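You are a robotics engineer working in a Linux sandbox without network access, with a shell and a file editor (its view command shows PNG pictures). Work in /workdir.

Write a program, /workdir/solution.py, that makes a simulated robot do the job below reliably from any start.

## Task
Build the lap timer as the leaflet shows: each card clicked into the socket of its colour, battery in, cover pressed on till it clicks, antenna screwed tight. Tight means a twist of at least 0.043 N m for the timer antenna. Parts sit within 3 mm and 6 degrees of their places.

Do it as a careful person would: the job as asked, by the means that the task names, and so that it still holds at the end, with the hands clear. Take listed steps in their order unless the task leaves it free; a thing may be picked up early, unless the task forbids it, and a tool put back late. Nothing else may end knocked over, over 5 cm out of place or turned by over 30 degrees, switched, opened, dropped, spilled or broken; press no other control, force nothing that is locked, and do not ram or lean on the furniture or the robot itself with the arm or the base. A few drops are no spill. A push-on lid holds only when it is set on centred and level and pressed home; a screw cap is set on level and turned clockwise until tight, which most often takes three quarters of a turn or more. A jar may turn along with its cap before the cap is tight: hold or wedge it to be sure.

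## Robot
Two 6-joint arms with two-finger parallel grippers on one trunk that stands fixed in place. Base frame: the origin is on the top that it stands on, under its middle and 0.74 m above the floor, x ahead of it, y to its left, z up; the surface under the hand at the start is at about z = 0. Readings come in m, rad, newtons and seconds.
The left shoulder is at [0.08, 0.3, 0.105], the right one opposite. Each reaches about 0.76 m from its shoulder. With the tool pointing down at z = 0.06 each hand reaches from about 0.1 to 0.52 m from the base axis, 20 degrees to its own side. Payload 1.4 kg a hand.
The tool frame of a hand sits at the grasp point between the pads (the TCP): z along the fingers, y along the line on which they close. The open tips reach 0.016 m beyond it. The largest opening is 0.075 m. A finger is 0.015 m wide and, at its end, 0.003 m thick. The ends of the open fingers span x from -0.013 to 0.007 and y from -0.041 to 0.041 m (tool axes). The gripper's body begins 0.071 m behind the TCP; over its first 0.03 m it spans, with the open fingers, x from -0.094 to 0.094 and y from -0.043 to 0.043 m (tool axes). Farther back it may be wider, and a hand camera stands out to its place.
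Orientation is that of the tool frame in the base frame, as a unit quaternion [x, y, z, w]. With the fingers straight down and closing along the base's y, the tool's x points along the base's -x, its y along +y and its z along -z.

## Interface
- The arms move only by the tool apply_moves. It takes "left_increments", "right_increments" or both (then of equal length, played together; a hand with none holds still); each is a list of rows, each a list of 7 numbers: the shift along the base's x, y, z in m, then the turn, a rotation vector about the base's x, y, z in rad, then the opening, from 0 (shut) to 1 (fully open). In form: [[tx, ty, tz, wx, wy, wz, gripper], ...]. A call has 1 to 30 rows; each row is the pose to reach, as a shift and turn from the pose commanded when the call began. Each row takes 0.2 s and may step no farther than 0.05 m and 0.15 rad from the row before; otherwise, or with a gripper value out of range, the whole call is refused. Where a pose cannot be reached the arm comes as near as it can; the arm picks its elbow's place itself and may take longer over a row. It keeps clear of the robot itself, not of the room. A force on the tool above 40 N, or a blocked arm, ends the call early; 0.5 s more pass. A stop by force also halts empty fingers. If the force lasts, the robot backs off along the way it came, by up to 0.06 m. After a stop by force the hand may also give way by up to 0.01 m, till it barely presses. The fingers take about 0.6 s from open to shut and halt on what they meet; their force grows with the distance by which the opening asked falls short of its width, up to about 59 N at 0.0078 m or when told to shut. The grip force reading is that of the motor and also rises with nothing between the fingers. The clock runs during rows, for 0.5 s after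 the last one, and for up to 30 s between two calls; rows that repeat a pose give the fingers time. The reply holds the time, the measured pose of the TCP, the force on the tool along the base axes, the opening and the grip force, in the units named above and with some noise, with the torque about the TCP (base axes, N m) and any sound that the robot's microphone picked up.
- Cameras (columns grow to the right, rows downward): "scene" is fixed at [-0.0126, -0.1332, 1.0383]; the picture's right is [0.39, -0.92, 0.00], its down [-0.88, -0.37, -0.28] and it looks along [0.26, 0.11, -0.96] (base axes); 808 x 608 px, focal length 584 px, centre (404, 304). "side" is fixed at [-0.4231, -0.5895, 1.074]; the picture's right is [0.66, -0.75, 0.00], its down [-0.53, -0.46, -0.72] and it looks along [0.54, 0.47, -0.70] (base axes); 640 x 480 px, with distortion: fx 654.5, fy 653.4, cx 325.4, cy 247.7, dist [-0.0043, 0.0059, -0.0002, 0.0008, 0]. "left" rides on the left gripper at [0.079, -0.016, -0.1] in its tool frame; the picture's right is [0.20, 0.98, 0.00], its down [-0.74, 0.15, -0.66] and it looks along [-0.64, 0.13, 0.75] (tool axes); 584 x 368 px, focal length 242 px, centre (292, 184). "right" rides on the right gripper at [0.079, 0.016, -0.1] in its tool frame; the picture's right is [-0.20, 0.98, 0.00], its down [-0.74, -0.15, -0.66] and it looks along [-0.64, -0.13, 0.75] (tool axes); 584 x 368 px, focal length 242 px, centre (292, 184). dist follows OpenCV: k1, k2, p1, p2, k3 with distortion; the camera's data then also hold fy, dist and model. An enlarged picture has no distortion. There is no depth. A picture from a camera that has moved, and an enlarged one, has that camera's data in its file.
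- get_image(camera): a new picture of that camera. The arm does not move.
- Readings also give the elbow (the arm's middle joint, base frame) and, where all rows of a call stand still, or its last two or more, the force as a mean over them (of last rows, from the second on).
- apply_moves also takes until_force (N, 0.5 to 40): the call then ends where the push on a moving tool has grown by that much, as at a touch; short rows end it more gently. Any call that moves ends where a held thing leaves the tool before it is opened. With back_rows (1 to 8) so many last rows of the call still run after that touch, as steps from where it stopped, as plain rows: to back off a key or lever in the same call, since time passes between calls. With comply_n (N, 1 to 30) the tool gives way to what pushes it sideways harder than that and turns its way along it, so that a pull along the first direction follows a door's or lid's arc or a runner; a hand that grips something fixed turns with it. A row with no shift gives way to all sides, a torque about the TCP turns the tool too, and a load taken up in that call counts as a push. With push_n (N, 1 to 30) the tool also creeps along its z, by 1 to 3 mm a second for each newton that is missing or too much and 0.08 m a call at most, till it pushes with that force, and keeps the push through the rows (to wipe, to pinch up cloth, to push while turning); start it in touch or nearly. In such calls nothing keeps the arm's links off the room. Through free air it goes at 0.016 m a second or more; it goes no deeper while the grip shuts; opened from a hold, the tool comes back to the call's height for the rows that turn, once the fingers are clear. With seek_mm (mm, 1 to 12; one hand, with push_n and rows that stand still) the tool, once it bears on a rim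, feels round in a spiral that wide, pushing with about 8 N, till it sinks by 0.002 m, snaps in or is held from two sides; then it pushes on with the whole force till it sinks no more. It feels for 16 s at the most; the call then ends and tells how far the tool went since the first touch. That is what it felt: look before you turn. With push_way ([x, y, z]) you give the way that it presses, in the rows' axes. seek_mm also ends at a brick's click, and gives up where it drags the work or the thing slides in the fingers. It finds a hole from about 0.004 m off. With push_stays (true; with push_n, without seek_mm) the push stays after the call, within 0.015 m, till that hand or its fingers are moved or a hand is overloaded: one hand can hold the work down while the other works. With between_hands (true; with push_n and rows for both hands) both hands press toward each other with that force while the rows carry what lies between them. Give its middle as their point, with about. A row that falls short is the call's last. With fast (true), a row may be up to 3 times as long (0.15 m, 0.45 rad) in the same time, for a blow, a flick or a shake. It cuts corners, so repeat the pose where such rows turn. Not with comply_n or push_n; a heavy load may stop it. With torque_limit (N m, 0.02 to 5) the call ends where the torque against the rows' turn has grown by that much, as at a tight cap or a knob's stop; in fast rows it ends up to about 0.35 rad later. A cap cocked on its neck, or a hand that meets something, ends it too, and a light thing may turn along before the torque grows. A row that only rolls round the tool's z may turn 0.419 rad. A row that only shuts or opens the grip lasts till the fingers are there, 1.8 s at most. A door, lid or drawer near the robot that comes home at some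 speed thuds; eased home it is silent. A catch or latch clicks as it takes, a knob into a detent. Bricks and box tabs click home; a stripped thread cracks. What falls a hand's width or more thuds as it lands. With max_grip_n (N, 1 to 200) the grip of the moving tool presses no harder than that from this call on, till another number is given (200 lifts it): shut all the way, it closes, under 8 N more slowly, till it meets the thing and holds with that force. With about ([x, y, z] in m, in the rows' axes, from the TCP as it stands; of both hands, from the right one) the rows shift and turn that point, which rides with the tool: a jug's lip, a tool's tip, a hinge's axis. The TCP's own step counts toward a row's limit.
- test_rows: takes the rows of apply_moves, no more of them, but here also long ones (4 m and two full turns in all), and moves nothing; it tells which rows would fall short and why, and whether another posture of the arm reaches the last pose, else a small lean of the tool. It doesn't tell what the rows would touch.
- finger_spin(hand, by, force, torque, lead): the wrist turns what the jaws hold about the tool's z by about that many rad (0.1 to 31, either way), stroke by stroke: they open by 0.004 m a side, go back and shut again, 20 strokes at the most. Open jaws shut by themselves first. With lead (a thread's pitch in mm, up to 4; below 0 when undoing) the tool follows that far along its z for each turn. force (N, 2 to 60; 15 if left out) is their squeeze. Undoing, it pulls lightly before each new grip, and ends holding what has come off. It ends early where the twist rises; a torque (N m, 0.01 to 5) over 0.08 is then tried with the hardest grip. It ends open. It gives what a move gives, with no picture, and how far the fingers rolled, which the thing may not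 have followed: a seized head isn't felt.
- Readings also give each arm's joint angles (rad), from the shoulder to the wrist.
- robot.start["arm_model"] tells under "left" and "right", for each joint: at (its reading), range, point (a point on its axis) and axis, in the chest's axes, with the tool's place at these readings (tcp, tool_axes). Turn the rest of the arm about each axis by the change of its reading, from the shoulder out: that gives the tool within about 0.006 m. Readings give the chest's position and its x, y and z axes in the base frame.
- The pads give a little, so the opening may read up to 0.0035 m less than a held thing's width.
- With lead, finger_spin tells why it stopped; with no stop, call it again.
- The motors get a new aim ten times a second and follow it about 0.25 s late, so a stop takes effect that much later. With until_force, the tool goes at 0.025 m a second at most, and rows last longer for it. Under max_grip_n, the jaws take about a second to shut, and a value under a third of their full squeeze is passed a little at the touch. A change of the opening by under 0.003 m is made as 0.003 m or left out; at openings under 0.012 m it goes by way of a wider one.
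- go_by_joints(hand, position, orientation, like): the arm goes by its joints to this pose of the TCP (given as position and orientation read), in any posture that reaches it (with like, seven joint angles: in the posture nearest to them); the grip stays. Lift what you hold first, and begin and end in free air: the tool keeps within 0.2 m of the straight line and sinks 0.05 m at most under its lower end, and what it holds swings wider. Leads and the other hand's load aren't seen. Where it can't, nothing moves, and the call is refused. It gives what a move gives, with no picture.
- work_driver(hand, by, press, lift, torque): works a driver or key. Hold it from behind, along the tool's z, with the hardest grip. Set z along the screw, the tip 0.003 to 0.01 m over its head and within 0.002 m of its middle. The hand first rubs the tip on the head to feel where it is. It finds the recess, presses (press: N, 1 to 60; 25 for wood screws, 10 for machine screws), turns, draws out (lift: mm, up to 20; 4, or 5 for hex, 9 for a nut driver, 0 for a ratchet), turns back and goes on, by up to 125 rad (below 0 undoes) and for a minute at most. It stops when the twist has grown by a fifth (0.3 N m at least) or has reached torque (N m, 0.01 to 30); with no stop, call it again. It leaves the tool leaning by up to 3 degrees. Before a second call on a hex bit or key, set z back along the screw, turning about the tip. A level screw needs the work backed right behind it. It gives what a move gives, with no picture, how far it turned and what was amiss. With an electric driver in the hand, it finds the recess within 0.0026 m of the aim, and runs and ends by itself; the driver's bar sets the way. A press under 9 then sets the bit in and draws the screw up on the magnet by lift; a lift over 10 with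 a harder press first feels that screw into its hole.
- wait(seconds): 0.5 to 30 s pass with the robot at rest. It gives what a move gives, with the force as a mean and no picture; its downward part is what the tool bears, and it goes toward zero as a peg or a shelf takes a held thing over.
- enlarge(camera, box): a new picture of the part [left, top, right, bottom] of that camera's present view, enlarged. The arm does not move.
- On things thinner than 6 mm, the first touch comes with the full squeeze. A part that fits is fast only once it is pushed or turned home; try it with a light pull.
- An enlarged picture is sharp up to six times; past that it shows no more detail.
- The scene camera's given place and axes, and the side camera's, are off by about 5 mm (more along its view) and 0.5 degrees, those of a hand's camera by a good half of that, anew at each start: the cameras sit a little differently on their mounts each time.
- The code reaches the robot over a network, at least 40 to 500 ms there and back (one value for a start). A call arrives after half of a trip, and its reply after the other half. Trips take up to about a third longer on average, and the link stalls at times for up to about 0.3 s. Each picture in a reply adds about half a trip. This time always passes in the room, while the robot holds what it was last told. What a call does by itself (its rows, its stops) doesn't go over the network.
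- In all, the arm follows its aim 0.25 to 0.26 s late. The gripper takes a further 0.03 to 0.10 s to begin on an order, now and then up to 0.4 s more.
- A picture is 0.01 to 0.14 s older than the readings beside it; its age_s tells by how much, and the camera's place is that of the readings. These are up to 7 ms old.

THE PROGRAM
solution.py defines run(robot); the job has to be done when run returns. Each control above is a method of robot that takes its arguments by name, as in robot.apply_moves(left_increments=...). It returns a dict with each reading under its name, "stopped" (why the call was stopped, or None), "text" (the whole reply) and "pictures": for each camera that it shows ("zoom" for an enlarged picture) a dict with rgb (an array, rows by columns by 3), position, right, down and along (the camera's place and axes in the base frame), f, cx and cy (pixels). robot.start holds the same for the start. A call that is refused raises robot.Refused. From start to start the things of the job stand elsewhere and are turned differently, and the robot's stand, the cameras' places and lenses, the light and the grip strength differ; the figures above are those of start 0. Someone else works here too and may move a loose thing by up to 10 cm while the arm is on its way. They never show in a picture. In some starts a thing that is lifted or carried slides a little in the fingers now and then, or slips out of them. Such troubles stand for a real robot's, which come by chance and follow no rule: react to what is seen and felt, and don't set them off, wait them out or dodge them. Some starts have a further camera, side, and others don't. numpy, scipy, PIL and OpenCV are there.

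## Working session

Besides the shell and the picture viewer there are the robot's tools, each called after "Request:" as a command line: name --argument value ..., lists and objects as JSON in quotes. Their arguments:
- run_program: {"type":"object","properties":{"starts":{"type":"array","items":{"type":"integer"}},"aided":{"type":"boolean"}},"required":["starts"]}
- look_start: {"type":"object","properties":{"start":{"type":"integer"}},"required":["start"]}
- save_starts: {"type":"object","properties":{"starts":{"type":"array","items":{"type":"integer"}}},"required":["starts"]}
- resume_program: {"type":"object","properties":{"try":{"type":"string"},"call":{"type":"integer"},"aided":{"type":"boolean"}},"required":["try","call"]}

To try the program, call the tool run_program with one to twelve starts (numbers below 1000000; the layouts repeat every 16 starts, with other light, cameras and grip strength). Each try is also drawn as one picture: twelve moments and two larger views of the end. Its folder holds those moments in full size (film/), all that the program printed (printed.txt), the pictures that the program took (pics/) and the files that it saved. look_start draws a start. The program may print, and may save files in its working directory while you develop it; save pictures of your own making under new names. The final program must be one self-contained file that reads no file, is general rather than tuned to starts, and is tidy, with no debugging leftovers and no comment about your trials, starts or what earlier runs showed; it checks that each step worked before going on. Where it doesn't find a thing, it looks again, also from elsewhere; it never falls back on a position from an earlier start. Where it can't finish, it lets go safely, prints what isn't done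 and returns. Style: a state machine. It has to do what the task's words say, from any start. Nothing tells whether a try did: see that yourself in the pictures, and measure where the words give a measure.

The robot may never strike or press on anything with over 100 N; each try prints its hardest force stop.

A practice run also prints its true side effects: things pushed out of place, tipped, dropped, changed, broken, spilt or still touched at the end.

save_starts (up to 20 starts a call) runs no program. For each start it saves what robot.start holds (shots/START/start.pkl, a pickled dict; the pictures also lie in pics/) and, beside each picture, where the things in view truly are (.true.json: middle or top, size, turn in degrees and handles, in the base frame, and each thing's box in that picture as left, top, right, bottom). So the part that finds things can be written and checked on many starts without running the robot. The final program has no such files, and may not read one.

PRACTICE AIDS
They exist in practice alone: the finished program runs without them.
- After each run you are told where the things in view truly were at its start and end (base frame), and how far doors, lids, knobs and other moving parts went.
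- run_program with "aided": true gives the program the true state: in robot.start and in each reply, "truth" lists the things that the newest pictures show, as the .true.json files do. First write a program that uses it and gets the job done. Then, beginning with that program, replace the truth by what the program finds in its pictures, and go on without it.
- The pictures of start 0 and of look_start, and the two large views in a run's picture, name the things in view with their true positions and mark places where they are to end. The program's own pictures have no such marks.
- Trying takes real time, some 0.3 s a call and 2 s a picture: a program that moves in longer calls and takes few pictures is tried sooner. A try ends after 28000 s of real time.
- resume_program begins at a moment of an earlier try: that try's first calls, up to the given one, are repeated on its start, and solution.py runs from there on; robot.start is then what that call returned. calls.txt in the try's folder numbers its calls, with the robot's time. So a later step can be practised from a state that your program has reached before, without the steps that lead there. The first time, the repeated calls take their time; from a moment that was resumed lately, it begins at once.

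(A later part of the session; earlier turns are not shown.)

```bash
cd /workdir; cat src/p5*.py
```

```text
# -------------------------------------------------------------------------------------------- eyes

BENCH_AREA = ((-.06, -.48), (.58, .56))
NOTHING = Fit(None, 0., 0)


def better(*fits):
    return max(fits, key=lambda one: one.quality)


class Camera:
    """A fixed camera, or the one that rides on an arm."""

    def __init__(self, robot, name, arms, arm=None):
        self.robot, self.name, self.arms, self.arm = robot, name, arms, arm
        self.sample = robot.start['pictures'][name]
        self.gains = white_balance(self.sample)
        self.correction, self.anchored = np.eye(4), False
        self.stated_mount = arm and arm.mount

    @property
    def pose(self):
        return self.arm.tool @ self.arm.mount if self.arm else self.correction @ camera_pose(self.sample)

    def look(self, points=None):
        """A view of all that the camera sees, or one enlarged on some points."""
        size = np.array(self.sample['rgb'].shape[1::-1])
        middle, half = size / 2, size / 2
        if points is not None:
            seen = carry(inv(self.pose), points)
            pixels = self.sample['f'] * seen[:, :2] / np.maximum(seen[:, 2:], 10 * MM) + (self.sample['cx'], self.sample['cy'])
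            low, high = np.clip([pixels.min(0), pixels.max(0)], 0, size)
            half = size / 2 * max(((high - low) / size).max(), 1 / 6)
            middle = np.clip((low + high) / 2, half, size - half)
        corners = [int(round(k)) for k in (*(middle - half), *(middle + half))]
        picture = self.robot.enlarge(camera=self.name, box=corners)['pictures']['zoom']
        if self.arm:
            self.arm.joints = self.arm.inverse(camera_pose(picture) @ inv(self.stated_mount))
        into = inv(self.pose)
        screens = [(hand_shape(arm.width), into @ arm.tool, MM if arm is self.arm else 3 * MM) for arm in self.arms]
        balls = np.hstack([balls for arm in self.arms if arm is not self.arm for balls in arm.balls(arm.joints)[1:]])[0]
        return View(picture, self.gains, self.pose, screens, np.c_[carry(into, balls[:, :3]), .8 * balls[:, 3]])


def surroundings(thing, pose, margin):
    """Points that frame a thing with a margin."""
    return (carry(pose, thing.shape.corners)[:, None] + margin * np.vstack([np.eye(3)[:2], -np.eye(3)[:2]])).reshape(-1, 3)


def vantages(arm, point, distances, bearings=(-180, 180), elevations=(35, 85), count=50):
    """Free postures in which the arm's camera has a point in view beyond its fingertips."""
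    rng, found = arm.rng, []
    for _ in range(6000):
        ray = turn(Z, rng.uniform(*bearings) * DEG) @ turn(Y, -(90 + rng.uniform(*elevations)) * DEG)
        camera = frame(origin=point) @ ray @ turn(Z, rng.uniform(-np.pi, np.pi)) @ frame(origin=(0, 0, -rng.uniform(*distances)))
        tool = camera @ turn(X, -rng.uniform(18, 26) * DEG) @ inv(arm.mount)
        qs = arm.solve([tool], spare=.15) if tool[Z, Z] < -.3 and tool[Z, 3] > 70 * MM else None
        if qs is not None and arm.clearance(qs) > 22 * MM:
            found.append(qs[0])
            if len(found) == count:
                break
    return found


def find_leaflets(view):
    """The leaflets: sheets of paper with bare wood before their feet and none showing through."""
    wood, paper, attitudes = likeness(view.rgb, 'wood'), likeness(view.rgb, 'white'), make_leaflet().attitudes
    feet = np.array([shift(x, y) @ yaw for x in range(350, 640, 6) for y in range(-620, 400, 10) for yaw in attitudes])

    def share(evidence, heights, ys=np.linspace(-200, 200, 15), ahead=0):
        points = MM * np.array([(LEAFLET_LEAN * z - ahead, y, z) for y in ys for z in heights])
        pixels = view.pixel(carry(inv(view.pose) @ feet, points))
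        shown = view.shows(pixels)
        columns, rows = np.moveaxis(pixels.astype(int) * shown[..., None], -1, 0)
        return (np.sum(evidence[rows, columns] * shown, 1) + .5) / (shown.sum(1) + 1)

    scores = (share(wood, [0], ahead=9) * share(paper, [6, 12]) * share(1 - wood, [25, 50, 80]) ** 3
              * share(1 - paper, [2, 6, 10], ys=(-224, 224)))
    found = []
    while scores.max() > .28:
        found.append(make_leaflet())
        found[-1].pose = feet[scores.argmax()]
        scores[np.abs(feet[:, Y, 3] - found[-1].pose[Y, 3]) < .42] = 0
    return found


class Eyes:
    """Finds and measures things, and calibrates the cameras and arms on the timer's base."""

    def __init__(self, robot, arms, timer, rig, things):
        self.arms, self.timer, self.rig, self.things = arms, timer, rig, things
        self.fixed = [Camera(robot, name, arms) for name in ('scene', 'side') if name in robot.start['pictures']]
        self.on = {arm: Camera(robot, arm.side, arms, arm) for arm in arms}
        self.overview, self.first_views = None, {}
        self.rig_score, self.leaflets = .07, []

    # Finding

    def examine(self, camera, thing, guess, slack):
        """Looks closely for a thing that rests within the slack of a guess. A fallen one may lie anyhow, and be
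        partly hidden by the timer."""
        view = camera.look(surroundings(thing, guess, slack + 6 * MM))
        region, is_part = (guess[:2, 3] - slack, guess[:2, 3] + slack), isinstance(thing, Part)
        depth = 2 + 8 * np.linalg.norm(view.pose[:3, 3] - guess[:3, 3])
        lean = 8 if is_part else .5

        def matched(pose, others=()):
            seen = fit([view], thing.shape, pose, (7, 7, depth, lean, lean, 8), 1.8 * thing.cell / MM, others, .85 if is_part else 0)
            return seen if seen.support > 40 else NOTHING

        def starts():
            for attitudes in thing.stances:
                height = max(thing.height, thing.fallen * (guess[Z, 3] - attitudes[0][Z, 3]))
                for _, pose in search(view, thing.shape, region, height, attitudes, thing.cell / 2):
                    yield [pose, pose @ turn(Z, np.pi)] if thing is self.timer else [pose]
                if attitudes is thing.attitudes and (camera.arm or thing.fallen):
                    yield [guess]

        best = NOTHING
        for poses in starts():
            best = better(best, *map(matched, poses))
            if best.quality > .8:
                break
        if best is NOTHING or thing is self.timer:
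            return best
        if not camera.arm:
            best = best._replace(pose=self.set_down(thing, best.pose, view.pose[:3, 3]))
        if thing.fallen and best.quality < .8:
            best = better(best, matched(best.pose, self.assembly()))
        return best

    def assembly(self, without=None):
        """The shapes and poses of the timer and of what is fitted to it."""
        return [(thing.shape, thing.pose) for thing in self.things if (thing.fitted or thing is self.timer) and thing is not without]

    def set_down(self, thing, pose, eye):
        """Slides a pose along the line of sight until the thing rests on the bench or on top of another one."""
        level = levelled(pose, pose[Z, 3])
        pose = level if apart(level, pose)[1] < 5 * DEG else pose
        points, ray = carry(pose, surface(thing)), (pose[:3, 3] - eye) / (eye[Z] - pose[Z, 3])
        others = [other for other in self.things if other is not thing and other.pose is not None]
        moves = [ray * (points[:, Z].min() - height * MM) for height in range(0, 60, 2)]
        gaps = np.array([min(gaps_to_things(as_balls(points + move), others)) for move in moves])
        on_top = gaps[0] < -5 * MM and thing.fallen
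        return frame(origin=moves[np.argmax(gaps > -MM) if on_top else 0]) @ pose

    def sifted(self, camera, view, part):
        """The view with wood painted over what cannot be a fallen part: the robot, the obstacles and, away from
        where it was last seen, whatever looks as it did at first."""
        pixels = np.mgrid[:view.size[X]:4, :view.size[Y]:4].T.reshape(-1, 2) + 2
        rays = np.c_[(pixels - view.centre) / view.focal, np.ones(len(pixels))]
        seen = rays * view.pose[Z, 3] / np.maximum(-rays @ view.pose[Z, :3, None], .1)

        def picture(flags):
            return cv2.resize(flags.reshape(-(-view.size[Y] // 4), -1).astype(np.uint8), view.size.tolist()) > 0

        keep = picture(view.uncovered(seen, [(thing.bulk, thing.pose) for thing in (self.rig, *self.leaflets) if thing.pose is not None]))
        if camera in self.first_views:
            changed = np.linalg.norm(view.rgb - self.first_views[camera].rgb, axis=-1) > 25
            keep &= changed | picture(np.linalg.norm(carry(view.pose, seen) - part.last_seen, axis=1) < np.linalg.norm(part.high) + 15 * MM)
        view = copy.copy(view)
        view.rgb = np.where(keep[..., None], view.rgb, BENCH.astype(np.float32))
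        return view

    def spot(self, camera, view, thing):
        """Tries the likeliest places in a wide view. Tells whether the thing was found."""
        best, enough, spacing = NOTHING, .4 if thing is self.timer else .6, .4 * np.linalg.norm(thing.high - thing.low)
        view = self.sifted(camera, view, thing) if thing.fallen else view
        guesses = [guess for attitudes in thing.stances[:2]
                   for guess in search(view, thing.shape, BENCH_AREA, thing.height, attitudes, thing.cell, 5, spacing)]
        for _, guess in sorted(guesses, key=lambda guess: -guess[0])[:3 if thing.fallen else 5]:
            best = better(best, self.examine(camera, thing, guess, 12 * MM))
            if best.quality > enough + .15:
                break
        if best.quality > enough:
            thing.pose = best.pose
        return best.quality > enough

    def outlooks(self, points):
        """Gives one camera after another, moving the arms so that each sees something new. After the fixed
        ones come those of the hands, turned on the points."""
        for swing in (REST[0], .3):
            for arm in self.arms:
                arm.rest(swing)
            yield from self.fixed
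        for point in points:
            arm = self.arms[int(point[Y] < 0)]
            arm.other.rest()
            for q in vantages(arm, point, (.2, .32), elevations=(55, 90), count=1):
                arm.travel(q)
                yield self.on[arm]

    def find(self, things, points=()):
        """Looks for things until all are found. Gives those that are not."""
        for camera in self.outlooks(points) if things else ():
            view = camera.look()
            things = [thing for thing in things if not self.spot(camera, view, thing)]
            if not things:
                break
        return things

    def find_obstacles(self, points=()):
        """Looks for the thrust rig and the leaflets of both jobs. Tells whether all of them have been seen well."""
        rig = self.rig
        for camera in self.outlooks(points):
            view = camera.look()
            for score, pose in search(view, rig.shape, ((.1, -.6), (.5, .6)), rig.height, rig.attitudes, rig.cell):
                if score > self.rig_score:
                    self.rig_score, rig.pose = score, pose
            for leaflet in find_leaflets(view):
                if all(apart(leaflet.pose, known.pose)[0] > .42 for known in self.leaflets):
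                    self.leaflets.append(leaflet)
                    self.things.append(leaflet)
            if self.rig_score > .18 and len(self.leaflets) > 1:
                return True
        return False

    def look_over(self, parts=()):
        """Folds the arms away and looks over the bench. Gives the parts that have moved since the last such look."""
        for arm in self.arms:
            arm.rest()
        self.first_views = self.first_views or {camera: camera.look() for camera in self.fixed}
        before, view = self.overview, self.fixed[0].look()
        self.overview, moved = view, []
        for part in parts:
            pixels = view.pixel(carry(inv(view.pose) @ part.pose, .8 * surface(part)))[None]
            if np.mean(np.linalg.norm(view.colours(pixels) - before.colours(pixels), axis=-1) > 40) > .1:
                moved.append(part)
        return moved

    # Calibrating

    def anchor_fixed(self):
        """Corrects the fixed cameras so that they show the timer level on the bench, all in one place."""
        self.timer.pose = levelled(self.timer.pose, self.timer.height)
        for camera in self.fixed:
            seen = self.examine(camera, self.timer, self.timer.pose, 30 * MM)
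            if seen.quality > .4 and seen.support > 200 and apart(seen.pose, self.timer.pose)[1] < 5 * DEG:
                camera.correction, camera.anchored = self.timer.pose @ inv(seen.pose) @ camera.correction, True

    def find_fingers(self, arm):
        """Corrects where the hand's camera sits by the outline of the open fingers."""
        camera = self.on[arm]
        close = camera.look(carry(arm.tool, [(0, y, z) for y in (-.055, .055) for z in (-.035, .025)]))
        views = [View(camera.sample, camera.gains, camera.stated_mount), close]
        close.pose, close.screens = camera.stated_mount, []
        result = fit(views, Shape(finger_solids(FULL_OPENING)), np.eye(4), (3, 3, 3, .25, .25, .25), enough=.7)
        if result.quality > .4:
            arm.mount = inv(result.pose) @ camera.stated_mount

    def calibrate(self):
        """Shows the timer to each hand from varied postures, and solves for the errors of joints and cameras."""
        first, sightings, mounts = self.timer.pose, [], {arm: arm.mount for arm in self.arms}
        for arm in self.arms:
            arm.other.rest()
            choice = vantages(arm, first[:3, 3], (.2, .28 if arm.sign > 0 else .38))
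            chosen = []
            while choice and len(chosen) < 7:
                novelty = [min([np.linalg.norm(q - used) for used in chosen], default=-np.linalg.norm(q - arm.joints)) for q in choice]
                chosen.append(choice.pop(int(np.argmax(novelty))))
            for k in range(len(chosen)):
                with contextlib.suppress(Trouble):
                    arm.travel(chosen.pop(int(np.argmin([np.linalg.norm(q - arm.joints) for q in chosen]))))
                if k == 0:
                    self.find_fingers(arm)
                    mounts[arm] = arm.mount
                seen = self.sight_timer(self.on[arm])
                if seen is not None:
                    sightings.append((arm, arm.joints, seen))
                    self.adjust(first, mounts, sightings)
            if sum(sighting[0] is arm for sighting in sightings) < 3:
                raise Trouble(f'the {arm.side} camera hardly sees the timer')

    def sight_timer(self, camera):
        """The timer's pose in a hand camera that is not calibrated yet, or None."""
        timer, middle = self.timer, self.timer.pose[:2, 3]
        view = camera.look(surroundings(timer, timer.pose, 25 * MM))
        attitudes = [frame(timer.pose[:3, :3]) @ turn(Z, angle * DEG) for angle in range(-8, 9, 2)]
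        guesses = [pose for _, pose in search(view, timer.shape, (middle - .05, middle + .05), timer.height, attitudes, 2.5 * MM)]
        for guess in guesses + [timer.pose]:
            seen = fit([view], timer.shape, guess, (10, 10, 10, 2.5, 2.5, 2.5), 8, enough=.5)
            if seen.quality > .5 and seen.support > 150:
                return inv(view.pose) @ seen.pose
        return None

    def adjust(self, timer, mounts, sightings):
        """Sets each arm's joint offsets, camera mount and stand so that all its sightings show the timer in place."""
        doubts = np.r_[np.repeat([.03, .0006, .005], (6, 3, 3)), .012, .012, .004, .005, .005, .012]
        arm = sightings[-1][0]

        def misfits(scaled):
            errors = scaled * doubts
            arm.offsets, arm.mount, arm.stand = errors[:6], twist(errors[6:12]) @ mounts[arm], twist(errors[12:])
            return np.concatenate([scaled] + [
                untwist(inv(timer) @ arm.stand @ arm.forward(q + arm.offsets) @ arm.mount @ seen)
                / (np.repeat([.8 * MM, .25 * DEG], 3) * np.linalg.norm(seen[:3, 3]) / .22) for by, q, seen in sightings if by is arm])

        misfits(least_squares(misfits, np.zeros(len(doubts)), loss='soft_l1', f_scale=2, xtol=1e-4, ftol=1e-4).x)
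        arm.correction = arm.stand

    # Measuring

    @staticmethod
    def fit_held(arm, views, **options):
        """Fits the part in a hand. The fingers centre it and square it along the line they close on, but it
        may have slid between them, or swung round, which takes more than one view to tell."""
        closing, best = np.abs(arm.in_hand[Y, :3]) > .7, NOTHING
        doubt = np.r_[np.where(closing, 1, 4), np.where(closing, 7, 1.5)]
        for swing in (0, 22, -22, 44, -44):
            guess = arm.tool @ shift(z=9) @ turn(Y, swing * DEG) @ shift(z=-9) @ arm.in_hand
            seen = fit(views, arm.held.shape, guess, doubt, **options)
            if not swing or seen.quality > .5 and seen.support > 1.5 * best.support:
                best = seen
            if best.quality > .35 or len(views) < 2:
                break
        return best

    def measure_held(self, arm):
        """Brings up to date how a part sits in the fingers."""
        seen = self.fit_held(arm, [self.on[arm].look(surroundings(arm.held, arm.tool @ arm.in_hand, 10 * MM))])
        if seen.quality > .4 and seen.support > 20:
            arm.in_hand = inv(arm.tool) @ seen.pose

    def measure_at_timer(self, part, guess):
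        """Fits a part near the timer. Each arm is first corrected so that its camera shows the timer in place."""
        fitted = self.assembly(without=self.timer)
        seat = self.timer.pose @ part.seats[0]
        points = np.vstack([surroundings(part, guess, 10 * MM), surroundings(part, shift(z=-15) @ seat, 25 * MM)])
        views = [camera.look(points) for camera in self.fixed if camera.anchored and part.kind in ('cover', 'antenna')]
        for arm in self.arms:
            if np.abs(arm.joints - REST).max() < .1:
                continue
            view = self.on[arm].look(points)
            seen = fit([view], self.timer.shape, self.timer.pose, (3, 3, 3, .5, .5, .5), others=fitted + [(part.shape, guess)], enough=.45)
            if seen.quality > .3 and seen.support > 30:
                arm.correction = self.timer.pose @ inv(seen.pose) @ arm.correction
                view.pose = self.on[arm].pose
                views.append(view)
        options = dict(others=self.assembly(), enough=.7)
        holder = next((arm for arm in self.arms if arm.held), None)
        return self.fit_held(holder, views, **options) if holder else fit(views, part.shape, guess, (3, 3, 3, 5, 5, 5), **options)
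```

```bash
cd /workdir; cat src/p6*.py
```

```text
# ------------------------------------------------------------------------------------------- plans

DOWN = turn(Y, np.pi)
HOVER = 40  # mm above a grip from which the hand looks and comes down
MEETING = twist(np.array([.3, .025, 0, -.87, 2, -.87]))  # a left tool that the right hand can easily bring things to
STANDOFF = 45  # mm between the hands before and after a part changes over

# Tool is where the hand closes, on a part of that width; direct tells that the part need not be laid down again.
# With a sweep the hand does not close there, but moves by it and so pushes the part along the bench.
Grip = namedtuple('Grip', 'score arm tool opening in_hand width direct sweep', defaults=[None] * 4)


def stroke(pose, heights):
    return [shift(z=height) @ pose for height in heights]


def overlook(grip):
    """The tool's pose and opening from which the hand looks at the part. Narrow fingers would hide it."""
    return (shift(z=HOVER) @ grip.tool, grip.opening) if grip.sweep is None else (shift(z=2 * HOVER) @ grip.tool, 60 * MM)


def lead_in(part):
    """How high above its seat a part is carried in, mm."""
    return 25 if part.kind == 'antenna' else 48


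class Planner:
    """Chooses grips and places that the arms reach without touching anything else."""

    def __init__(self, left, right, timer, things):
        self.left, self.right, self.timer, self.things = left, right, timer, things
        self.rng, self.avoided = np.random.default_rng(0), []

    def avoid(self, grip):
        """Counts against a grip that has not worked."""
        self.avoided.append(grip)

    def reaches(self, part, in_hand):
        """The seats that the left hand reaches with a part held like this: (room to its own arm, roll, pose)."""
        for seat in part.seats:
            tool = self.timer.pose @ seat @ inv(in_hand)
            qs = self.left.solve(stroke(tool, (-3, lead_in(part))), spare=.04)
            if qs is not None and (part.kind != 'antenna' or tool[:3, X] @ self.timer.pose[:3, X] < .3):
                hand, _, upper_arm = self.left.balls(qs, opening=30 * MM)
                yield gap_between(hand, upper_arm), np.abs(qs[:, 5]).max(), self.timer.pose @ seat

    def seat_for(self, part, in_hand):
        """The seat that the left hand reaches best with a part held like this, or None."""
        options = [(50 * min(room, .04) - roll, seat) for room, roll, seat in self.reaches(part, in_hand) if room > -5 * MM]
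        return max(options, key=lambda option: option[0])[1] if options else None

    def taking_for(self, part):
        """The plainest way for the left hand to take a part that leaves it room enough at the seat."""
        return max(part.takings, key=lambda taking: min(max([-1] + [room for room, *_ in self.reaches(part, inv(taking))]), 18 * MM))

    def is_direct(self, arm, part, in_hand):
        """Whether a part held like this can go on toward its seat without being laid down."""
        if arm is self.right:
            taking = in_hand @ part.takings[0] if part.takings else np.eye(4)
            return abs(taking[Y, X]) > .9 and taking[X, Z] < -.8 and taking[Z, Z] < .1
        if part.kind == 'card':
            square = in_hand[Z, X] > .85 and abs(in_hand[Y, Z]) > .9
        elif part.kind == 'antenna':
            square = -in_hand[Z, Z] > .99
        else:
            square = -in_hand[Z, Z] > .95 and abs(in_hand[Y, Y]) > .9 and abs(in_hand[X, 3]) < 12 * MM
        return square and self.seat_for(part, in_hand) is not None

    @staticmethod
    def tool_poses(part, pose, plain):
        """Ways to close on a resting part from above: (cost, tool, the part's pose once held, width)."""
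        level = levelled(pose, pose[Z, 3])
        leans = apart(level, pose)[1] > 4 * DEG
        up = np.abs(level[Z, :3]).argmax()
        low, high = part.blocks[0].T
        bite = min(part.bite * MM, high[up] - low[up] - 1.5 * MM)
        slides = {'card': (4.5,), 'cover': (0,) if plain else (0, -30, 30)}.get(part.kind, (0,))
        by_knob, by_nut = part.kind == 'antenna' and up == Z, part.kind == 'antenna' and up != Z
        for base, yaw in itertools.product((pose, level) if leans else (level,), yaws(20 if by_knob else 90)):
            axes = base[:3, :3] @ level[:3, :3].T @ (turn(Z, heading(level, up)) @ yaw @ DOWN)[:3, :3]
            closing = np.abs(axes[:, Y] @ base[:3, :3]).argmax()
            width = (part.high - part.low)[closing]
            if width > FULL_OPENING - 12 * MM:
                continue
            for slide, tilt, rise in itertools.product(slides, (0,) if plain else (0, -12, 12, -24, 24, -34, 34), (0,) if plain else (0, 2, 4)):
                middle = (part.low + part.high) / 2
                if closing != X and up != X:
                    middle[X] = slide * MM
                if by_nut:
                    middle[Z], width = NUT_Z * MM, NUT_WIDTH * MM
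                pad = frame(axes, carry(base, middle)) @ turn(Y, tilt * DEG)
                reach = max(6.7 * np.cos(tilt * DEG) + 6.5 * abs(np.sin(tilt * DEG)), TIPS - 9) * MM
                lift = (part.high - part.low)[up] / 2 - bite + reach + rise * MM
                tool = frame(origin=-lift * axes[:, Z]) @ pad @ shift(-1, 0, -9)
                cost = .04 * abs(tilt) + .6 * rise + .03 * abs(slide) + .7 * (closing == X and not by_knob) + leans * (base is level)
                yield cost, tool, base, width

    def grips(self, part, pose, arms, plain=False, direct_only=False):
        found = []
        for cost, tool, base, width in self.tool_poses(part, pose, plain):
            for arm in arms:
                qs = arm.solve(stroke(tool, (0, 8, 20, HOVER)))
                direct = qs is not None and self.is_direct(arm, part, inv(tool) @ base)
                if qs is None or direct_only and not direct:
                    continue
                for gap, extra in ((7 * MM, 0), (3.5 * MM, 1)):
                    room = arm.clearance(qs, opening=width + 2 * gap, ignore=[part], alone=True) / MM
                    room = min(room, arm.clearance(qs[-1], opening=width + 2 * gap, ignore=[part], alone=True) / MM / 3)
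                    if room > .5:
                        score = min(room, 5) + min(arm.spare(qs), .2) * 5 - cost - extra + 4 * direct * (room > 1.2)
                        found.append(Grip(score, arm, tool, width + 2 * gap, inv(tool) @ base, width, direct))
                    if room > 4:
                        break
        return found

    def around(self, part):
        return [thing for thing in self.things if thing.pose is not None and thing is not part]

    def sweeps(self, part):
        """Shifts that slide a part freely along the bench to where it can be gripped: (merit there, shift)."""
        points, level = carry(part.pose, surface(part)), levelled(part.pose, 0)
        if points[:, Z].min() > 3 * MM or points[:, Z].max() > 45 * MM:
            return
        for yaw, length in itertools.product(yaws(45), (35, 70, 105)):
            step = (turn(Z, heading(level, np.abs(level[Z, :3]).argmax())) @ yaw)[:3, X] * length * MM
            gaps = np.array([gaps_to_things(as_balls(points + share * step), self.around(part)) for share in np.linspace(0, 1, 9)])
            end = frame(origin=step) @ part.pose
            if np.all(gaps >= np.minimum(gaps[0] - MM, 8 * MM)) and end[X, 3] > 20 * MM and abs(end[Y, 3]) < .48:
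                grips = self.grips(part, end, (self.left, self.right), plain=True)
                if grips:
                    yield min(max(grip.score for grip in grips), 6) + 100 * min(gaps[-1].min(), .04), step

    def nudges(self, part):
        """Ways to push a part out of a tight place with the fingertips."""
        points, opening, found = carry(part.pose, surface(part)), 4 * MM, []
        for (merit, step), arm, aside, yaw, tilt in itertools.product(
                self.sweeps(part), (self.left, self.right), (0, -6, 6), yaws(30), (0, -15, 15, -30, 30)):
            ahead = step / np.linalg.norm(step)
            tool = turn(Z, np.arctan2(ahead[Y], ahead[X])) @ shift(y=aside) @ yaw @ DOWN @ turn(Y, tilt * DEG) @ shift(-1, 0, -TIPS)
            tool[:3, 3] += (*points.mean(0)[:2], 4 * MM)
            balls = hand_balls(opening, arm.sign)
            centres = carry(tool, balls[:, :3])
            low = centres[:, Z] - balls[:, 3] < points[:, Z].max()
            tool[:3, 3] -= ahead * ((centres @ ahead + balls[:, 3])[low].max() - (points @ ahead).min() + 5 * MM)
            qs = arm.solve(stroke(tool, (2 * HOVER, HOVER, 20)) + [frame(origin=share * step) @ tool for share in np.linspace(0, 1, 6)])
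            room = -1 if qs is None else arm.clearance(qs, opening=opening, ignore=[part], alone=True) / MM
            if room > 2 and arm.clearance(qs[0], opening=60 * MM, alone=True) > 5 * MM:
                cost = .01 * abs(tilt) + .04 * abs(aside) + .5 * abs(yaw[X, X] * yaw[X, Y])
                found.append(Grip((merit + min(room, 6)) / 8 - 2 - cost, arm, tool, opening, sweep=step))
        return found

    def best_grip(self, part):
        """The best grip or, for want of a good one, nudge, with a leaning toward one that a hand is already over."""
        def merit(grip):
            distance, angle = apart(grip.arm.tool, overlook(grip)[0])
            tried = sum(other.arm is grip.arm and np.all(np.less(apart(other.tool, grip.tool), (15 * MM, 10 * DEG))) for other in self.avoided)
            return grip.score + (distance < 30 * MM and angle < 20 * DEG) - 3 * tried

        def ranking():
            grips = sorted(self.grips(part, part.pose, (self.left, self.right)), key=merit, reverse=True)
            yield from (grip for grip in grips if merit(grip) > 0)
            yield from sorted([grip for grip in grips if merit(grip) <= 0] + self.nudges(part), key=merit, reverse=True)

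        for grip in ranking():
            way = stroke(grip.tool, (HOVER, 20, 8, 0))
            way += [] if grip.sweep is None else [frame(origin=share * grip.sweep) @ grip.tool for share in (.25, .5, .75, 1)]
            if not grip.arm.meets_body(grip.arm.solve(way, spare=0), grip.opening + 4 * MM):
                return grip
        raise Trouble(f'no hand can get at the {part.name}')

    def free_place(self, arm):
        """Where the arm can set down what it holds so that it can be taken up directly: the tool's pose."""
        part, rng, options = arm.held, self.rng, []
        resting = frame(levelled(DOWN @ arm.in_hand, 0)[:3, :3])
        topples = part.kind == 'card' and abs(resting[Z, Z]) < .5
        if topples:
            resting = turn(X, 40 * DEG) @ resting
        resting[Z, 3] = -carry(resting, surface(part))[:, Z].min()
        for attempt in range(3000):
            place = frame(origin=(rng.uniform(.1, .42), rng.uniform(-.2, .2), 0))
            pose = place @ turn(Z, rng.uniform(-np.pi, np.pi)) @ resting
            tool = pose @ inv(arm.in_hand)
            room = min(gaps_to_things(as_balls(carry(pose, surface(part))), self.around(part)))
            qs = arm.solve(stroke(tool, (0, 15, HOVER)), spare=.1) if room > (30 if topples else 12) * MM else None
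            if qs is None or arm.clearance(qs[1:], alone=True) < 8 * MM:
                continue
            grips = [] if topples else self.grips(part, pose, (self.left, self.right), plain=True, direct_only=True)
            merit = max((grip.score for grip in grips), default=-20 * abs(place[Y, 3]))
            options.append((merit + 50 * min(room, .04) - 2 * apart(tool, arm.tool)[0], tool))
            if len(options) > 150 or len(options) > 40 and max(option[0] for option in options) > 10:
                break
        if not options:
            raise Trouble(f'there is no place to lay the {part.name} down')
        return max(options, key=lambda option: option[0])[1]

    def meeting(self, hold):
        """Postures of the right and the left arm for passing what the right hand holds to a hold on it."""
        left, right, rng, options = self.left, self.right, self.rng, []
        for _ in range(1500):
            taking = shift(*rng.uniform((-70, -70, 65), (40, 80, 140))) @ MEETING @ twist(np.r_[0, 0, 0, rng.normal(0, .25, 3)])
            giving = taking @ inv(right.in_hand @ hold)
            rights = right.solve([giving, giving @ shift(z=-STANDOFF)], spare=.1)
            lefts = left.solve([taking @ shift(z=-STANDOFF), taking], spare=.1)
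            if rights is None or lefts is None or min(right.clearance(rights, alone=True), left.clearance(lefts, alone=True)) < 18 * MM:
                continue
            options.append((min(right.spare(rights), left.spare(lefts), .3) - 3 * taking[Z, 3], rights[0], lefts[0]))
            if len(options) == 60:
                break
        if not options:
            raise Trouble('there is no room for the hands to meet')
        return max(options, key=lambda option: option[0])[1:]

    def tucks(self, part, seat):
        """Ways for the left tool, the roomiest first, that dip one corner of the part past the rim, slide it into
        its place and then level the part."""
        left, (dip, inward, beyond, along, across), options = self.left, part.tuck, []
        place = frame(self.timer.pose[:3, :3], seat[:3, 3])
        steps = (1, inward, -3), (1, inward, dip), (1, beyond, dip + .5), (0, .6 * beyond, dip + 1)
        for side in (1, -1):
            corner = frame(origin=(part.high[X], side * part.high[Y], part.low[Z]))
            way = [place @ shift(-offset, -side * offset, part.engage - depth) @ corner @ turn(Y, lean * along * DEG)
                   @ turn(X, -side * lean * across * DEG) @ inv(corner) @ inv(place) @ seat @ inv(left.in_hand)
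                   for lean, offset, depth in steps]
            qs = left.solve(way, spare=.02)
            if qs is not None:
                options.append((left.gaps(qs)[-2:].min(), way))
        return [way for room, way in sorted(options, key=lambda option: -option[0]) if room > 0]

    def lookout(self, part, seat):
        """A posture from which the right camera sees a seat from the battery's end, or None."""
        if part.kind == 'antenna':
            return None
        bearing = heading(self.timer.pose, Z) / DEG
        found = vantages(self.right, seat[:3, 3], (.18, .45), (bearing - 35, bearing + 35), (28, 42), count=60)
        tucks = self.tucks(part, seat)[:1] if part.tuck else []
        tools = stroke(seat @ inv(self.left.in_hand), (0, 35)) + [way[0] for way in tucks]
        busy = np.hstack(self.left.balls(self.left.solve(tools, spare=0)))
        found = [q for q in found if gap_between(busy, np.hstack(self.right.balls(q))) > ELBOW_ROOM + 25 * MM]
        return min(found, key=lambda q: apart(self.right.forward(q) @ self.right.mount, seat)[0], default=None)
```

```bash
cd /workdir; cat src/p7*.py
```

```text
# --------------------------------------------------------------------------------------------- job

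State = enum.Enum('State', 'SURVEY CALIBRATE SCOUT CHOOSE FIND APPROACH NUDGE GRASP LAY_DOWN HAND_OVER '
                           'ALIGN PRESS SET_ON SCREW UNSCREW CHECK RECOVER FINISH')
MOST_VISITS = 10  # to any one state for any one part
TIGHTENING = .1  # N m, with a good margin over what counts as tight
SPINNING_HOLD = 40 * MM  # from the tool to the antenna's middle; held farther out, it would escape the fingers
LEAST_SCREWING = 10  # rad; an antenna that gets tight sooner is cross-threaded


class Job:
    """The state machine. Each state is the method of its name and returns the next state."""

    def __init__(self, robot):
        self.robot = robot
        self.timer, self.holder, self.stand, self.fence, rig = make_timer(), make_holder(), make_stand(), make_fence(), make_rig()
        self.parts = [make_card(colour) for colour in CARD_COLOURS] + [make_battery(), make_cover(), make_antenna()]
        self.things = [self.stand, self.fence, rig, self.timer, self.holder, *self.parts]
        self.arms = self.left, self.right = [Arm(robot, side, self.things) for side in ('left', 'right')]
        self.left.other, self.right.other = self.right, self.left
        self.eyes = Eyes(robot, self.arms, self.timer, rig, self.things)
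        self.planner = Planner(self.left, self.right, self.timer, self.things)
        self.part = self.grip = self.seat = self.failed = None
        self.visits, self.rolled, self.felt_home = Counter(), 0, False

    def run(self, state=State.SURVEY):
        while state is not State.FINISH and self.visits[state, self.part] < MOST_VISITS:
            self.visits[state, self.part] += 1
            try:
                state = getattr(self, state.name.lower())()
            except (Trouble, self.robot.Refused, ValueError, ArithmeticError) as trouble:
                print(f'Trying again, as {trouble}.')
                self.failed, state = self.failed if state is State.RECOVER else state, State.RECOVER
        self.finish()

    # Getting to know the bench

    def survey(self):
        """Folds the arms away and finds everything on the bench."""
        if self.eyes.overview is None:
            for arm in self.arms:
                arm.play(arm.spaced([arm.joints, arm.joints - (0, .14, 0, 0, 0, 0), REST], .04))
        self.eyes.look_over()
        if self.eyes.find([self.timer]):
            raise Trouble('the timer is not in sight')
        self.eyes.anchor_fixed()
        self.eyes.look_over()
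        self.eyes.find([self.holder, *self.parts])
        if not self.eyes.find_obstacles():
            self.fence.pose = shift(y=self.timer.pose[Y, 3] / MM - 300)
        return State.CALIBRATE

    def calibrate(self):
        self.eyes.calibrate()
        self.stand.pose = levelled(self.left.stand, 0)
        return State.CHOOSE if self.fence.pose is None else State.SCOUT

    def scout(self):
        """Looks over the fence, with a hand's camera, for obstacles that the fixed cameras do not show."""
        self.eyes.find_obstacles([(x, y, .1) for x in (.25, .45, .35) for y in (-.3, -.2, -.4)])
        self.fence.pose = None
        return State.CHOOSE

    def choose(self):
        """Takes the next part in the leaflet's order, and follows any that have been moved."""
        waiting = [part for part in self.parts if not part.fitted]
        if not waiting:
            return State.FINISH
        self.part = waiting[0]
        moved = self.eyes.look_over([part for part in waiting if part.pose is not None])
        for part in moved:
            part.lose(part.pose, fallen=False)
        self.eyes.find(moved)
        return State.FIND if self.part.pose is None else State.APPROACH

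    def find(self):
        """Looks for the part from everywhere. If it is not seen, it may not be lying as it should."""
        part = self.part
        if part.pose is not None:
            part.lose(part.pose, fallen=False)
        points = [(x, y, 0) for y in (.05, .25, .45, -.1, -.3) for x in (.12, .38)]
        if self.eyes.find([part], [part.last_seen] * 3 + points * part.fallen):
            part.fallen = True
            raise Trouble(f'the {part.name} is not in sight')
        return State.APPROACH

    # Picking up

    def approach(self):
        """Brings a hand over the part and sees from there how it lies."""
        part = self.part
        for arm in self.arms:
            arm.correction = arm.stand
        grip = self.grip = self.planner.best_grip(part)
        for _ in range(4):
            arm = grip.arm
            arm.other.rest()
            over, arm.opening = overlook(grip)
            arm.travel(arm.solve([over], spare=0)[0])
            seen = self.eyes.examine(self.eyes.on[arm], part, part.pose, 15 * MM)
            if seen.quality < .5:
                self.planner.avoid(grip)
                return State.FIND
            drift = seen.pose[:3, 3] - part.pose[:3, 3]
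            trusted = np.array([np.linalg.norm(drift[:2]) < 15 * MM] * 2 + [abs(drift[Z]) < 9 * MM])
            local = frame(origin=-drift * trusted)
            part.pose, arm.correction = local @ seen.pose, local @ arm.correction
            grip = self.grip = self.planner.best_grip(part)
            distance, angle = apart(arm.tool, overlook(grip)[0])
            if grip.arm is arm and distance < 15 * MM and angle < 15 * DEG:
                return State.GRASP if grip.sweep is None else State.NUDGE
        raise Trouble(f'there is no steady view of the {part.name}')

    def come_down(self):
        grip, arm = self.grip, self.grip.arm
        arm.opening = grip.opening
        arm.settle(shift(z=self.part.bite + 8) @ grip.tool, 2.5 * MM)
        arm.glide(shift(z=1.5) @ grip.tool)
        arm.settle(grip.tool, 1.2 * MM)

    def nudge(self):
        """Pushes the part along the bench to where a hand can get at it."""
        grip, arm = self.grip, self.grip.arm
        arm.grip(grip.opening)
        self.come_down()
        arm.glide(frame(origin=grip.sweep) @ grip.tool, step=4 * MM)
        back = frame(origin=.9 * grip.sweep) @ grip.tool
        arm.glide(back, shift(z=HOVER) @ back)
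        self.part.pose = frame(origin=grip.sweep) @ self.part.pose
        self.planner.avoid(grip)
        return State.FIND

    def grasp(self):
        """Comes down, closes on the part and lifts it."""
        part, grip, arm = self.part, self.grip, self.grip.arm
        self.come_down()
        arm.grip(0, max_grip_n=part.squeeze)
        if abs(arm.width - grip.width + MM) > 4 * MM:
            part.fallen = True
            raise Trouble(f'the {arm.side} hand missed the {part.name}')
        arm.held, arm.in_hand, arm.held_width = part, grip.in_hand, grip.width
        arm.glide(shift(z=HOVER) @ grip.tool)
        self.eyes.measure_held(arm)
        arm.correction = arm.stand
        return self.onward(arm) if grip.direct else State.LAY_DOWN

    def onward(self, arm):
        return State.HAND_OVER if arm is self.right else State.ALIGN

    def lay_down(self):
        """Sets the part down where the proper hand can take it."""
        arm, part = self.left if self.left.held else self.right, self.part
        arm.other.rest()
        tool = self.planner.free_place(arm)
        arm.travel(arm.solve([shift(z=HOVER) @ tool])[0])
        self.eyes.measure_held(arm)
        tool = shift(z=.5 - carry(tool @ arm.in_hand, surface(arm.held))[:, Z].min() / MM) @ tool
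        arm.glide(shift(z=2) @ tool)
        with contextlib.suppress(Blocked):
            arm.settle(tool, 1.5 * MM)
        self.let_go(arm, 7 * MM)
        arm.glide(arm.tool @ shift(z=-20), shift(z=20) @ arm.tool @ shift(z=-20))
        part.fallen = part.pose[Z, Z] < .95
        if part.fallen:
            return State.FIND
        part.pose = levelled(part.pose, part.height)
        return State.APPROACH

    @staticmethod
    def let_go(arm, gap):
        arm.held.pose, arm.held = arm.tool @ arm.in_hand, None
        arm.grip(arm.held_width + 2 * gap)

    def hand_over(self):
        """The left hand takes a card by its faces, or a fallen antenna by its knob, from the right hand."""
        left, right, part = self.left, self.right, self.part
        hold = self.planner.taking_for(part)
        width = np.abs(hold[:3, Y]) @ (part.high - part.low)
        left.rest()
        giving, taking = self.planner.meeting(hold)
        right.travel(giving)
        left.opening = width + 15 * MM
        left.travel(taking)
        self.eyes.measure_held(right)
        pose = right.tool @ right.in_hand
        for standoff in (22, 0):
            view = self.eyes.on[left].look(surroundings(part, pose, 14 * MM))
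            seen = fit([view], part.shape, pose, (3, 3, 3, 1, 1, 1), enough=.6)
            pose = seen.pose if seen.quality > .3 else pose
            left.settle(pose @ hold @ shift(z=-standoff), 3 * MM if standoff else MM)
        left.grip(0, max_grip_n=200 if part.kind == 'card' else part.squeeze)
        if abs(left.width - width + MM) > 4 * MM:
            raise Trouble(f'the left hand missed the {part.name}')
        self.let_go(right, 8 * MM)
        left.held, left.in_hand, left.held_width = part, inv(hold), width
        right.glide(right.tool @ shift(z=-STANDOFF))
        left.glide(left.tool @ shift(z=-20))
        self.eyes.measure_held(left)
        return State.ALIGN

    # Fitting

    def over_seat(self, height):
        """The left tool's pose that holds the part so many mm above its seat."""
        return shift(z=height) @ self.seat @ inv(self.left.in_hand)

    def height(self):
        """How many mm the part in the left hand is above its seat."""
        return ((self.left.tool @ self.left.in_hand)[Z, 3] - self.seat[Z, 3]) / MM

    def check_hold(self):
        if not self.planner.is_direct(self.left, self.part, self.left.in_hand):
            raise Trouble(f'the {self.part.name} has slid too far in the fingers')

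    def align(self):
        """Holds the part just over its seat, as seen from both hands."""
        part, left, right = self.part, self.left, self.right
        self.seat = self.planner.seat_for(part, left.in_hand)
        if self.seat is None:
            return State.LAY_DOWN
        distance, angle = apart(left.tool, self.over_seat(lead_in(part)))
        if distance > 15 * MM or angle > 10 * DEG:
            right.rest()
            left.travel(left.solve([self.over_seat(lead_in(part))], spare=0)[0])
            lookout = self.planner.lookout(part, self.seat)
            if lookout is not None:
                right.travel(lookout)
        self.eyes.measure_held(left)
        self.check_hold()
        left.settle(self.over_seat(lead_in(part) - 5), 4 * MM)
        left.glide(self.over_seat(part.engage + 7))
        for _ in range(4):
            seen = self.eyes.measure_at_timer(part, left.tool @ left.in_hand)
            if seen.quality < .35:
                raise Trouble(f'the {part.name} is not seen in the hand')
            left.in_hand = inv(left.tool) @ seen.pose
            self.check_hold()
            distance, angle = apart(seen.pose, shift(z=part.engage + 5) @ self.seat)
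            if distance < 3.5 * MM and angle < 2 * DEG:
                left.settle(self.over_seat(part.engage + 2), .5 * MM, left.in_hand)
                return State.SET_ON if part.kind == 'antenna' else State.PRESS
            left.settle(self.over_seat(part.engage + 5), 1.5 * MM)
        raise Trouble(f'the {part.name} does not line up')

    def press(self):
        """Pushes the part home, and lets go of it there."""
        part, left = self.part, self.left
        left.heard = ''
        tucks = self.planner.tucks(part, self.seat) if part.tuck else []
        if tucks:
            way = tucks[(self.visits[State.PRESS, part] - 1) % len(tucks)]
            left.settle(way[0], MM, left.in_hand)
            if left.glide(*way[1:], step=MM):
                raise Trouble(f'the {part.name} could not be tucked in')
            log('   tucked', six(inv(self.seat) @ left.tool @ left.in_hand), left.reply['left_force'])
        left.glide(self.over_seat(0), step=2 * MM)
        log('   down', six(inv(self.seat) @ left.tool @ left.in_hand), left.reply['left_force'])
        if part.kind == 'battery' and self.height() > part.engage - 2:
            raise Trouble('the battery stands on the rim of its bay')
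        for more, options in [(0, {}), (7, {})] + [(7, {'seek_mm': 3})] * (part.kind == 'card'):
            left.push(part.push + more, **options)
            log('   pushed', more, options, six(inv(self.seat) @ left.tool @ left.in_hand), left.reply['left_force'])
            self.felt_home = self.height() < 2.5 and ('snap' in left.heard or 'click' in left.heard)
            if self.felt_home or part.kind == 'battery' and self.height() < 2.5:
                break
        height = self.height()
        left.ease_off()
        log('   eased', six(inv(self.seat) @ left.tool @ left.in_hand), left.reply['left_force'])
        if not self.felt_home and height > (2.5 if part.kind == 'battery' else 0):
            raise Trouble(f'the {part.name} did not go home')
        self.let_go(left, 4 * MM)
        log('   opened', six(inv(self.seat) @ left.tool @ left.in_hand), left.reply['left_force'])
        left.glide(shift(z=35) @ left.tool)
        return State.CHECK

    def set_on(self):
        """Lowers the antenna over its stud."""
        left = self.left
        left.glide(self.over_seat(0), step=2 * MM)
        left.push(self.part.push, rows=5)
        log('   pushed', six(inv(self.seat) @ left.tool @ left.in_hand), left.reply['left_force'])
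        if self.height() > self.part.engage - 1.3:
            raise Trouble('the antenna did not go over its stud')
        if left.in_hand[Z, 3] > SPINNING_HOLD + 3 * MM:
            left.ease_off()
            self.let_go(left, 8 * MM)
        left.in_hand[Z, 3] = min(left.in_hand[Z, 3], SPINNING_HOLD)
        self.rolled = 0
        return State.SCREW

    def spin(self, **options):
        """Spins the antenna with the left fingers, from a fresh hold unless they have one. Gives the reply."""
        left = self.left
        if not left.held:
            left.grip(40 * MM)
            left.regain_aim()
            left.settle(self.over_seat(2), 2 * MM)
        left.held, self.part.pose = None, self.seat
        reply = self.robot.finger_spin(hand='left', force=20, **options)
        left.take(reply, freely=False)
        log('   spun', six(inv(self.seat) @ left.tool @ left.in_hand), reply['left_force'], reply['left_torque'], reply['left_width'])
        return reply

    def screw(self):
        """Spins the antenna on until the twist stalls the fingers twice."""
        left, stalls = self.left, 0
        for _ in range(12):
            reply = self.spin(by=4.5, torque=TIGHTENING, lead=1)
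            stalled, escaped = (word in (reply['stopped'] or '') for word in ('twist', 'nothing'))
            self.rolled += reply['fingers rolled']
            stalls = stalls + 1 if stalled and reply['fingers rolled'] < .7 else 0
            if stalls == 2 or escaped:
                break
        self.felt_home = stalls == 2 and self.rolled > LEAST_SCREWING
        if not (self.felt_home or escaped):
            return State.UNSCREW
        left.grip(40 * MM)
        left.regain_aim()
        left.glide(shift(z=35) @ left.tool)
        return State.CHECK

    def unscrew(self):
        """Takes off an antenna that has jammed early, or that turns without getting tight."""
        part, left = self.part, self.left
        self.spin(by=-min(self.rolled, 20) - 4, lead=-1)
        left.grip(0, max_grip_n=part.squeeze)
        left.regain_aim()
        if left.width < left.held_width / 2:
            part.fallen = True
            self.withdraw(left)
            return State.FIND
        left.held = part
        left.glide(shift(z=15) @ left.tool)
        self.eyes.measure_held(left)
        return State.ALIGN

    def check(self):
        """Sees that the part sits in its place. If it does not, it is taken up again."""
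        part = self.part
        seen = self.eyes.measure_at_timer(part, self.seat)
        log('   check', seen.quality, six(inv(self.seat) @ seen.pose))
        distance, angle = apart(self.seat, seen.pose)
        loose = part.kind == 'antenna' and not self.felt_home
        in_place = distance < (5 if self.felt_home or loose else 3) * MM and angle < 5.5 * DEG
        if in_place if seen.quality > .3 else self.felt_home:
            if loose:
                return State.SCREW
            part.pose, part.fitted = self.seat, True
            return State.CHOOSE
        part.pose, part.fallen = seen.pose, True
        return State.APPROACH if seen.quality > .3 else State.FIND

    # When things go wrong

    def recover(self):
        """Draws the hands back and picks the job up again from what they hold."""
        if self.part is None or self.failed in (State.SCREW, State.UNSCREW, State.CHECK):
            return self.failed
        if self.failed in (State.APPROACH, State.NUDGE, State.GRASP) and self.grip:
            self.planner.avoid(self.grip)
        for arm in self.arms:
            self.withdraw(arm)
        holder = next((arm for arm in self.arms if arm.held), None)
        if holder is None:
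            return State.CHOOSE if self.part.fitted else State.FIND
        fit_to_go_on = self.planner.is_direct(holder, self.part, holder.in_hand) and self.failed is not State.LAY_DOWN
        return self.onward(holder) if fit_to_go_on and self.visits[self.onward(holder), self.part] % 3 else State.LAY_DOWN

    def withdraw(self, arm):
        """Opens an empty hand, and backs a hand away from whatever it is at."""
        if not arm.held and arm.opening == 0:
            arm.grip(min(arm.width + 16 * MM, FULL_OPENING))
        if arm.clearance(arm.joints) < 15 * MM:
            way = shift(z=30) @ arm.tool if arm.tool[Z, Z] < -.9 else arm.tool @ shift(z=-STANDOFF)
            if arm.solve([way], spare=.01) is not None:
                arm.glide(way)

    def finish(self):
        """Leaves the hands empty and clear, and tells what is not done."""
        for arm in sorted(self.arms, key=lambda arm: not arm.held):
            with contextlib.suppress(Trouble, self.robot.Refused):
                self.withdraw(arm)
                if arm.held:
                    self.lay_down()
            with contextlib.suppress(Trouble, self.robot.Refused):
                arm.rest()
        missing = [part.name for part in self.parts if not part.fitted]
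        print('Not fitted: ' + ', '.join(missing) + '.' if missing else 'The lap timer is built.')


def run(robot):
    Job(robot).run()
```

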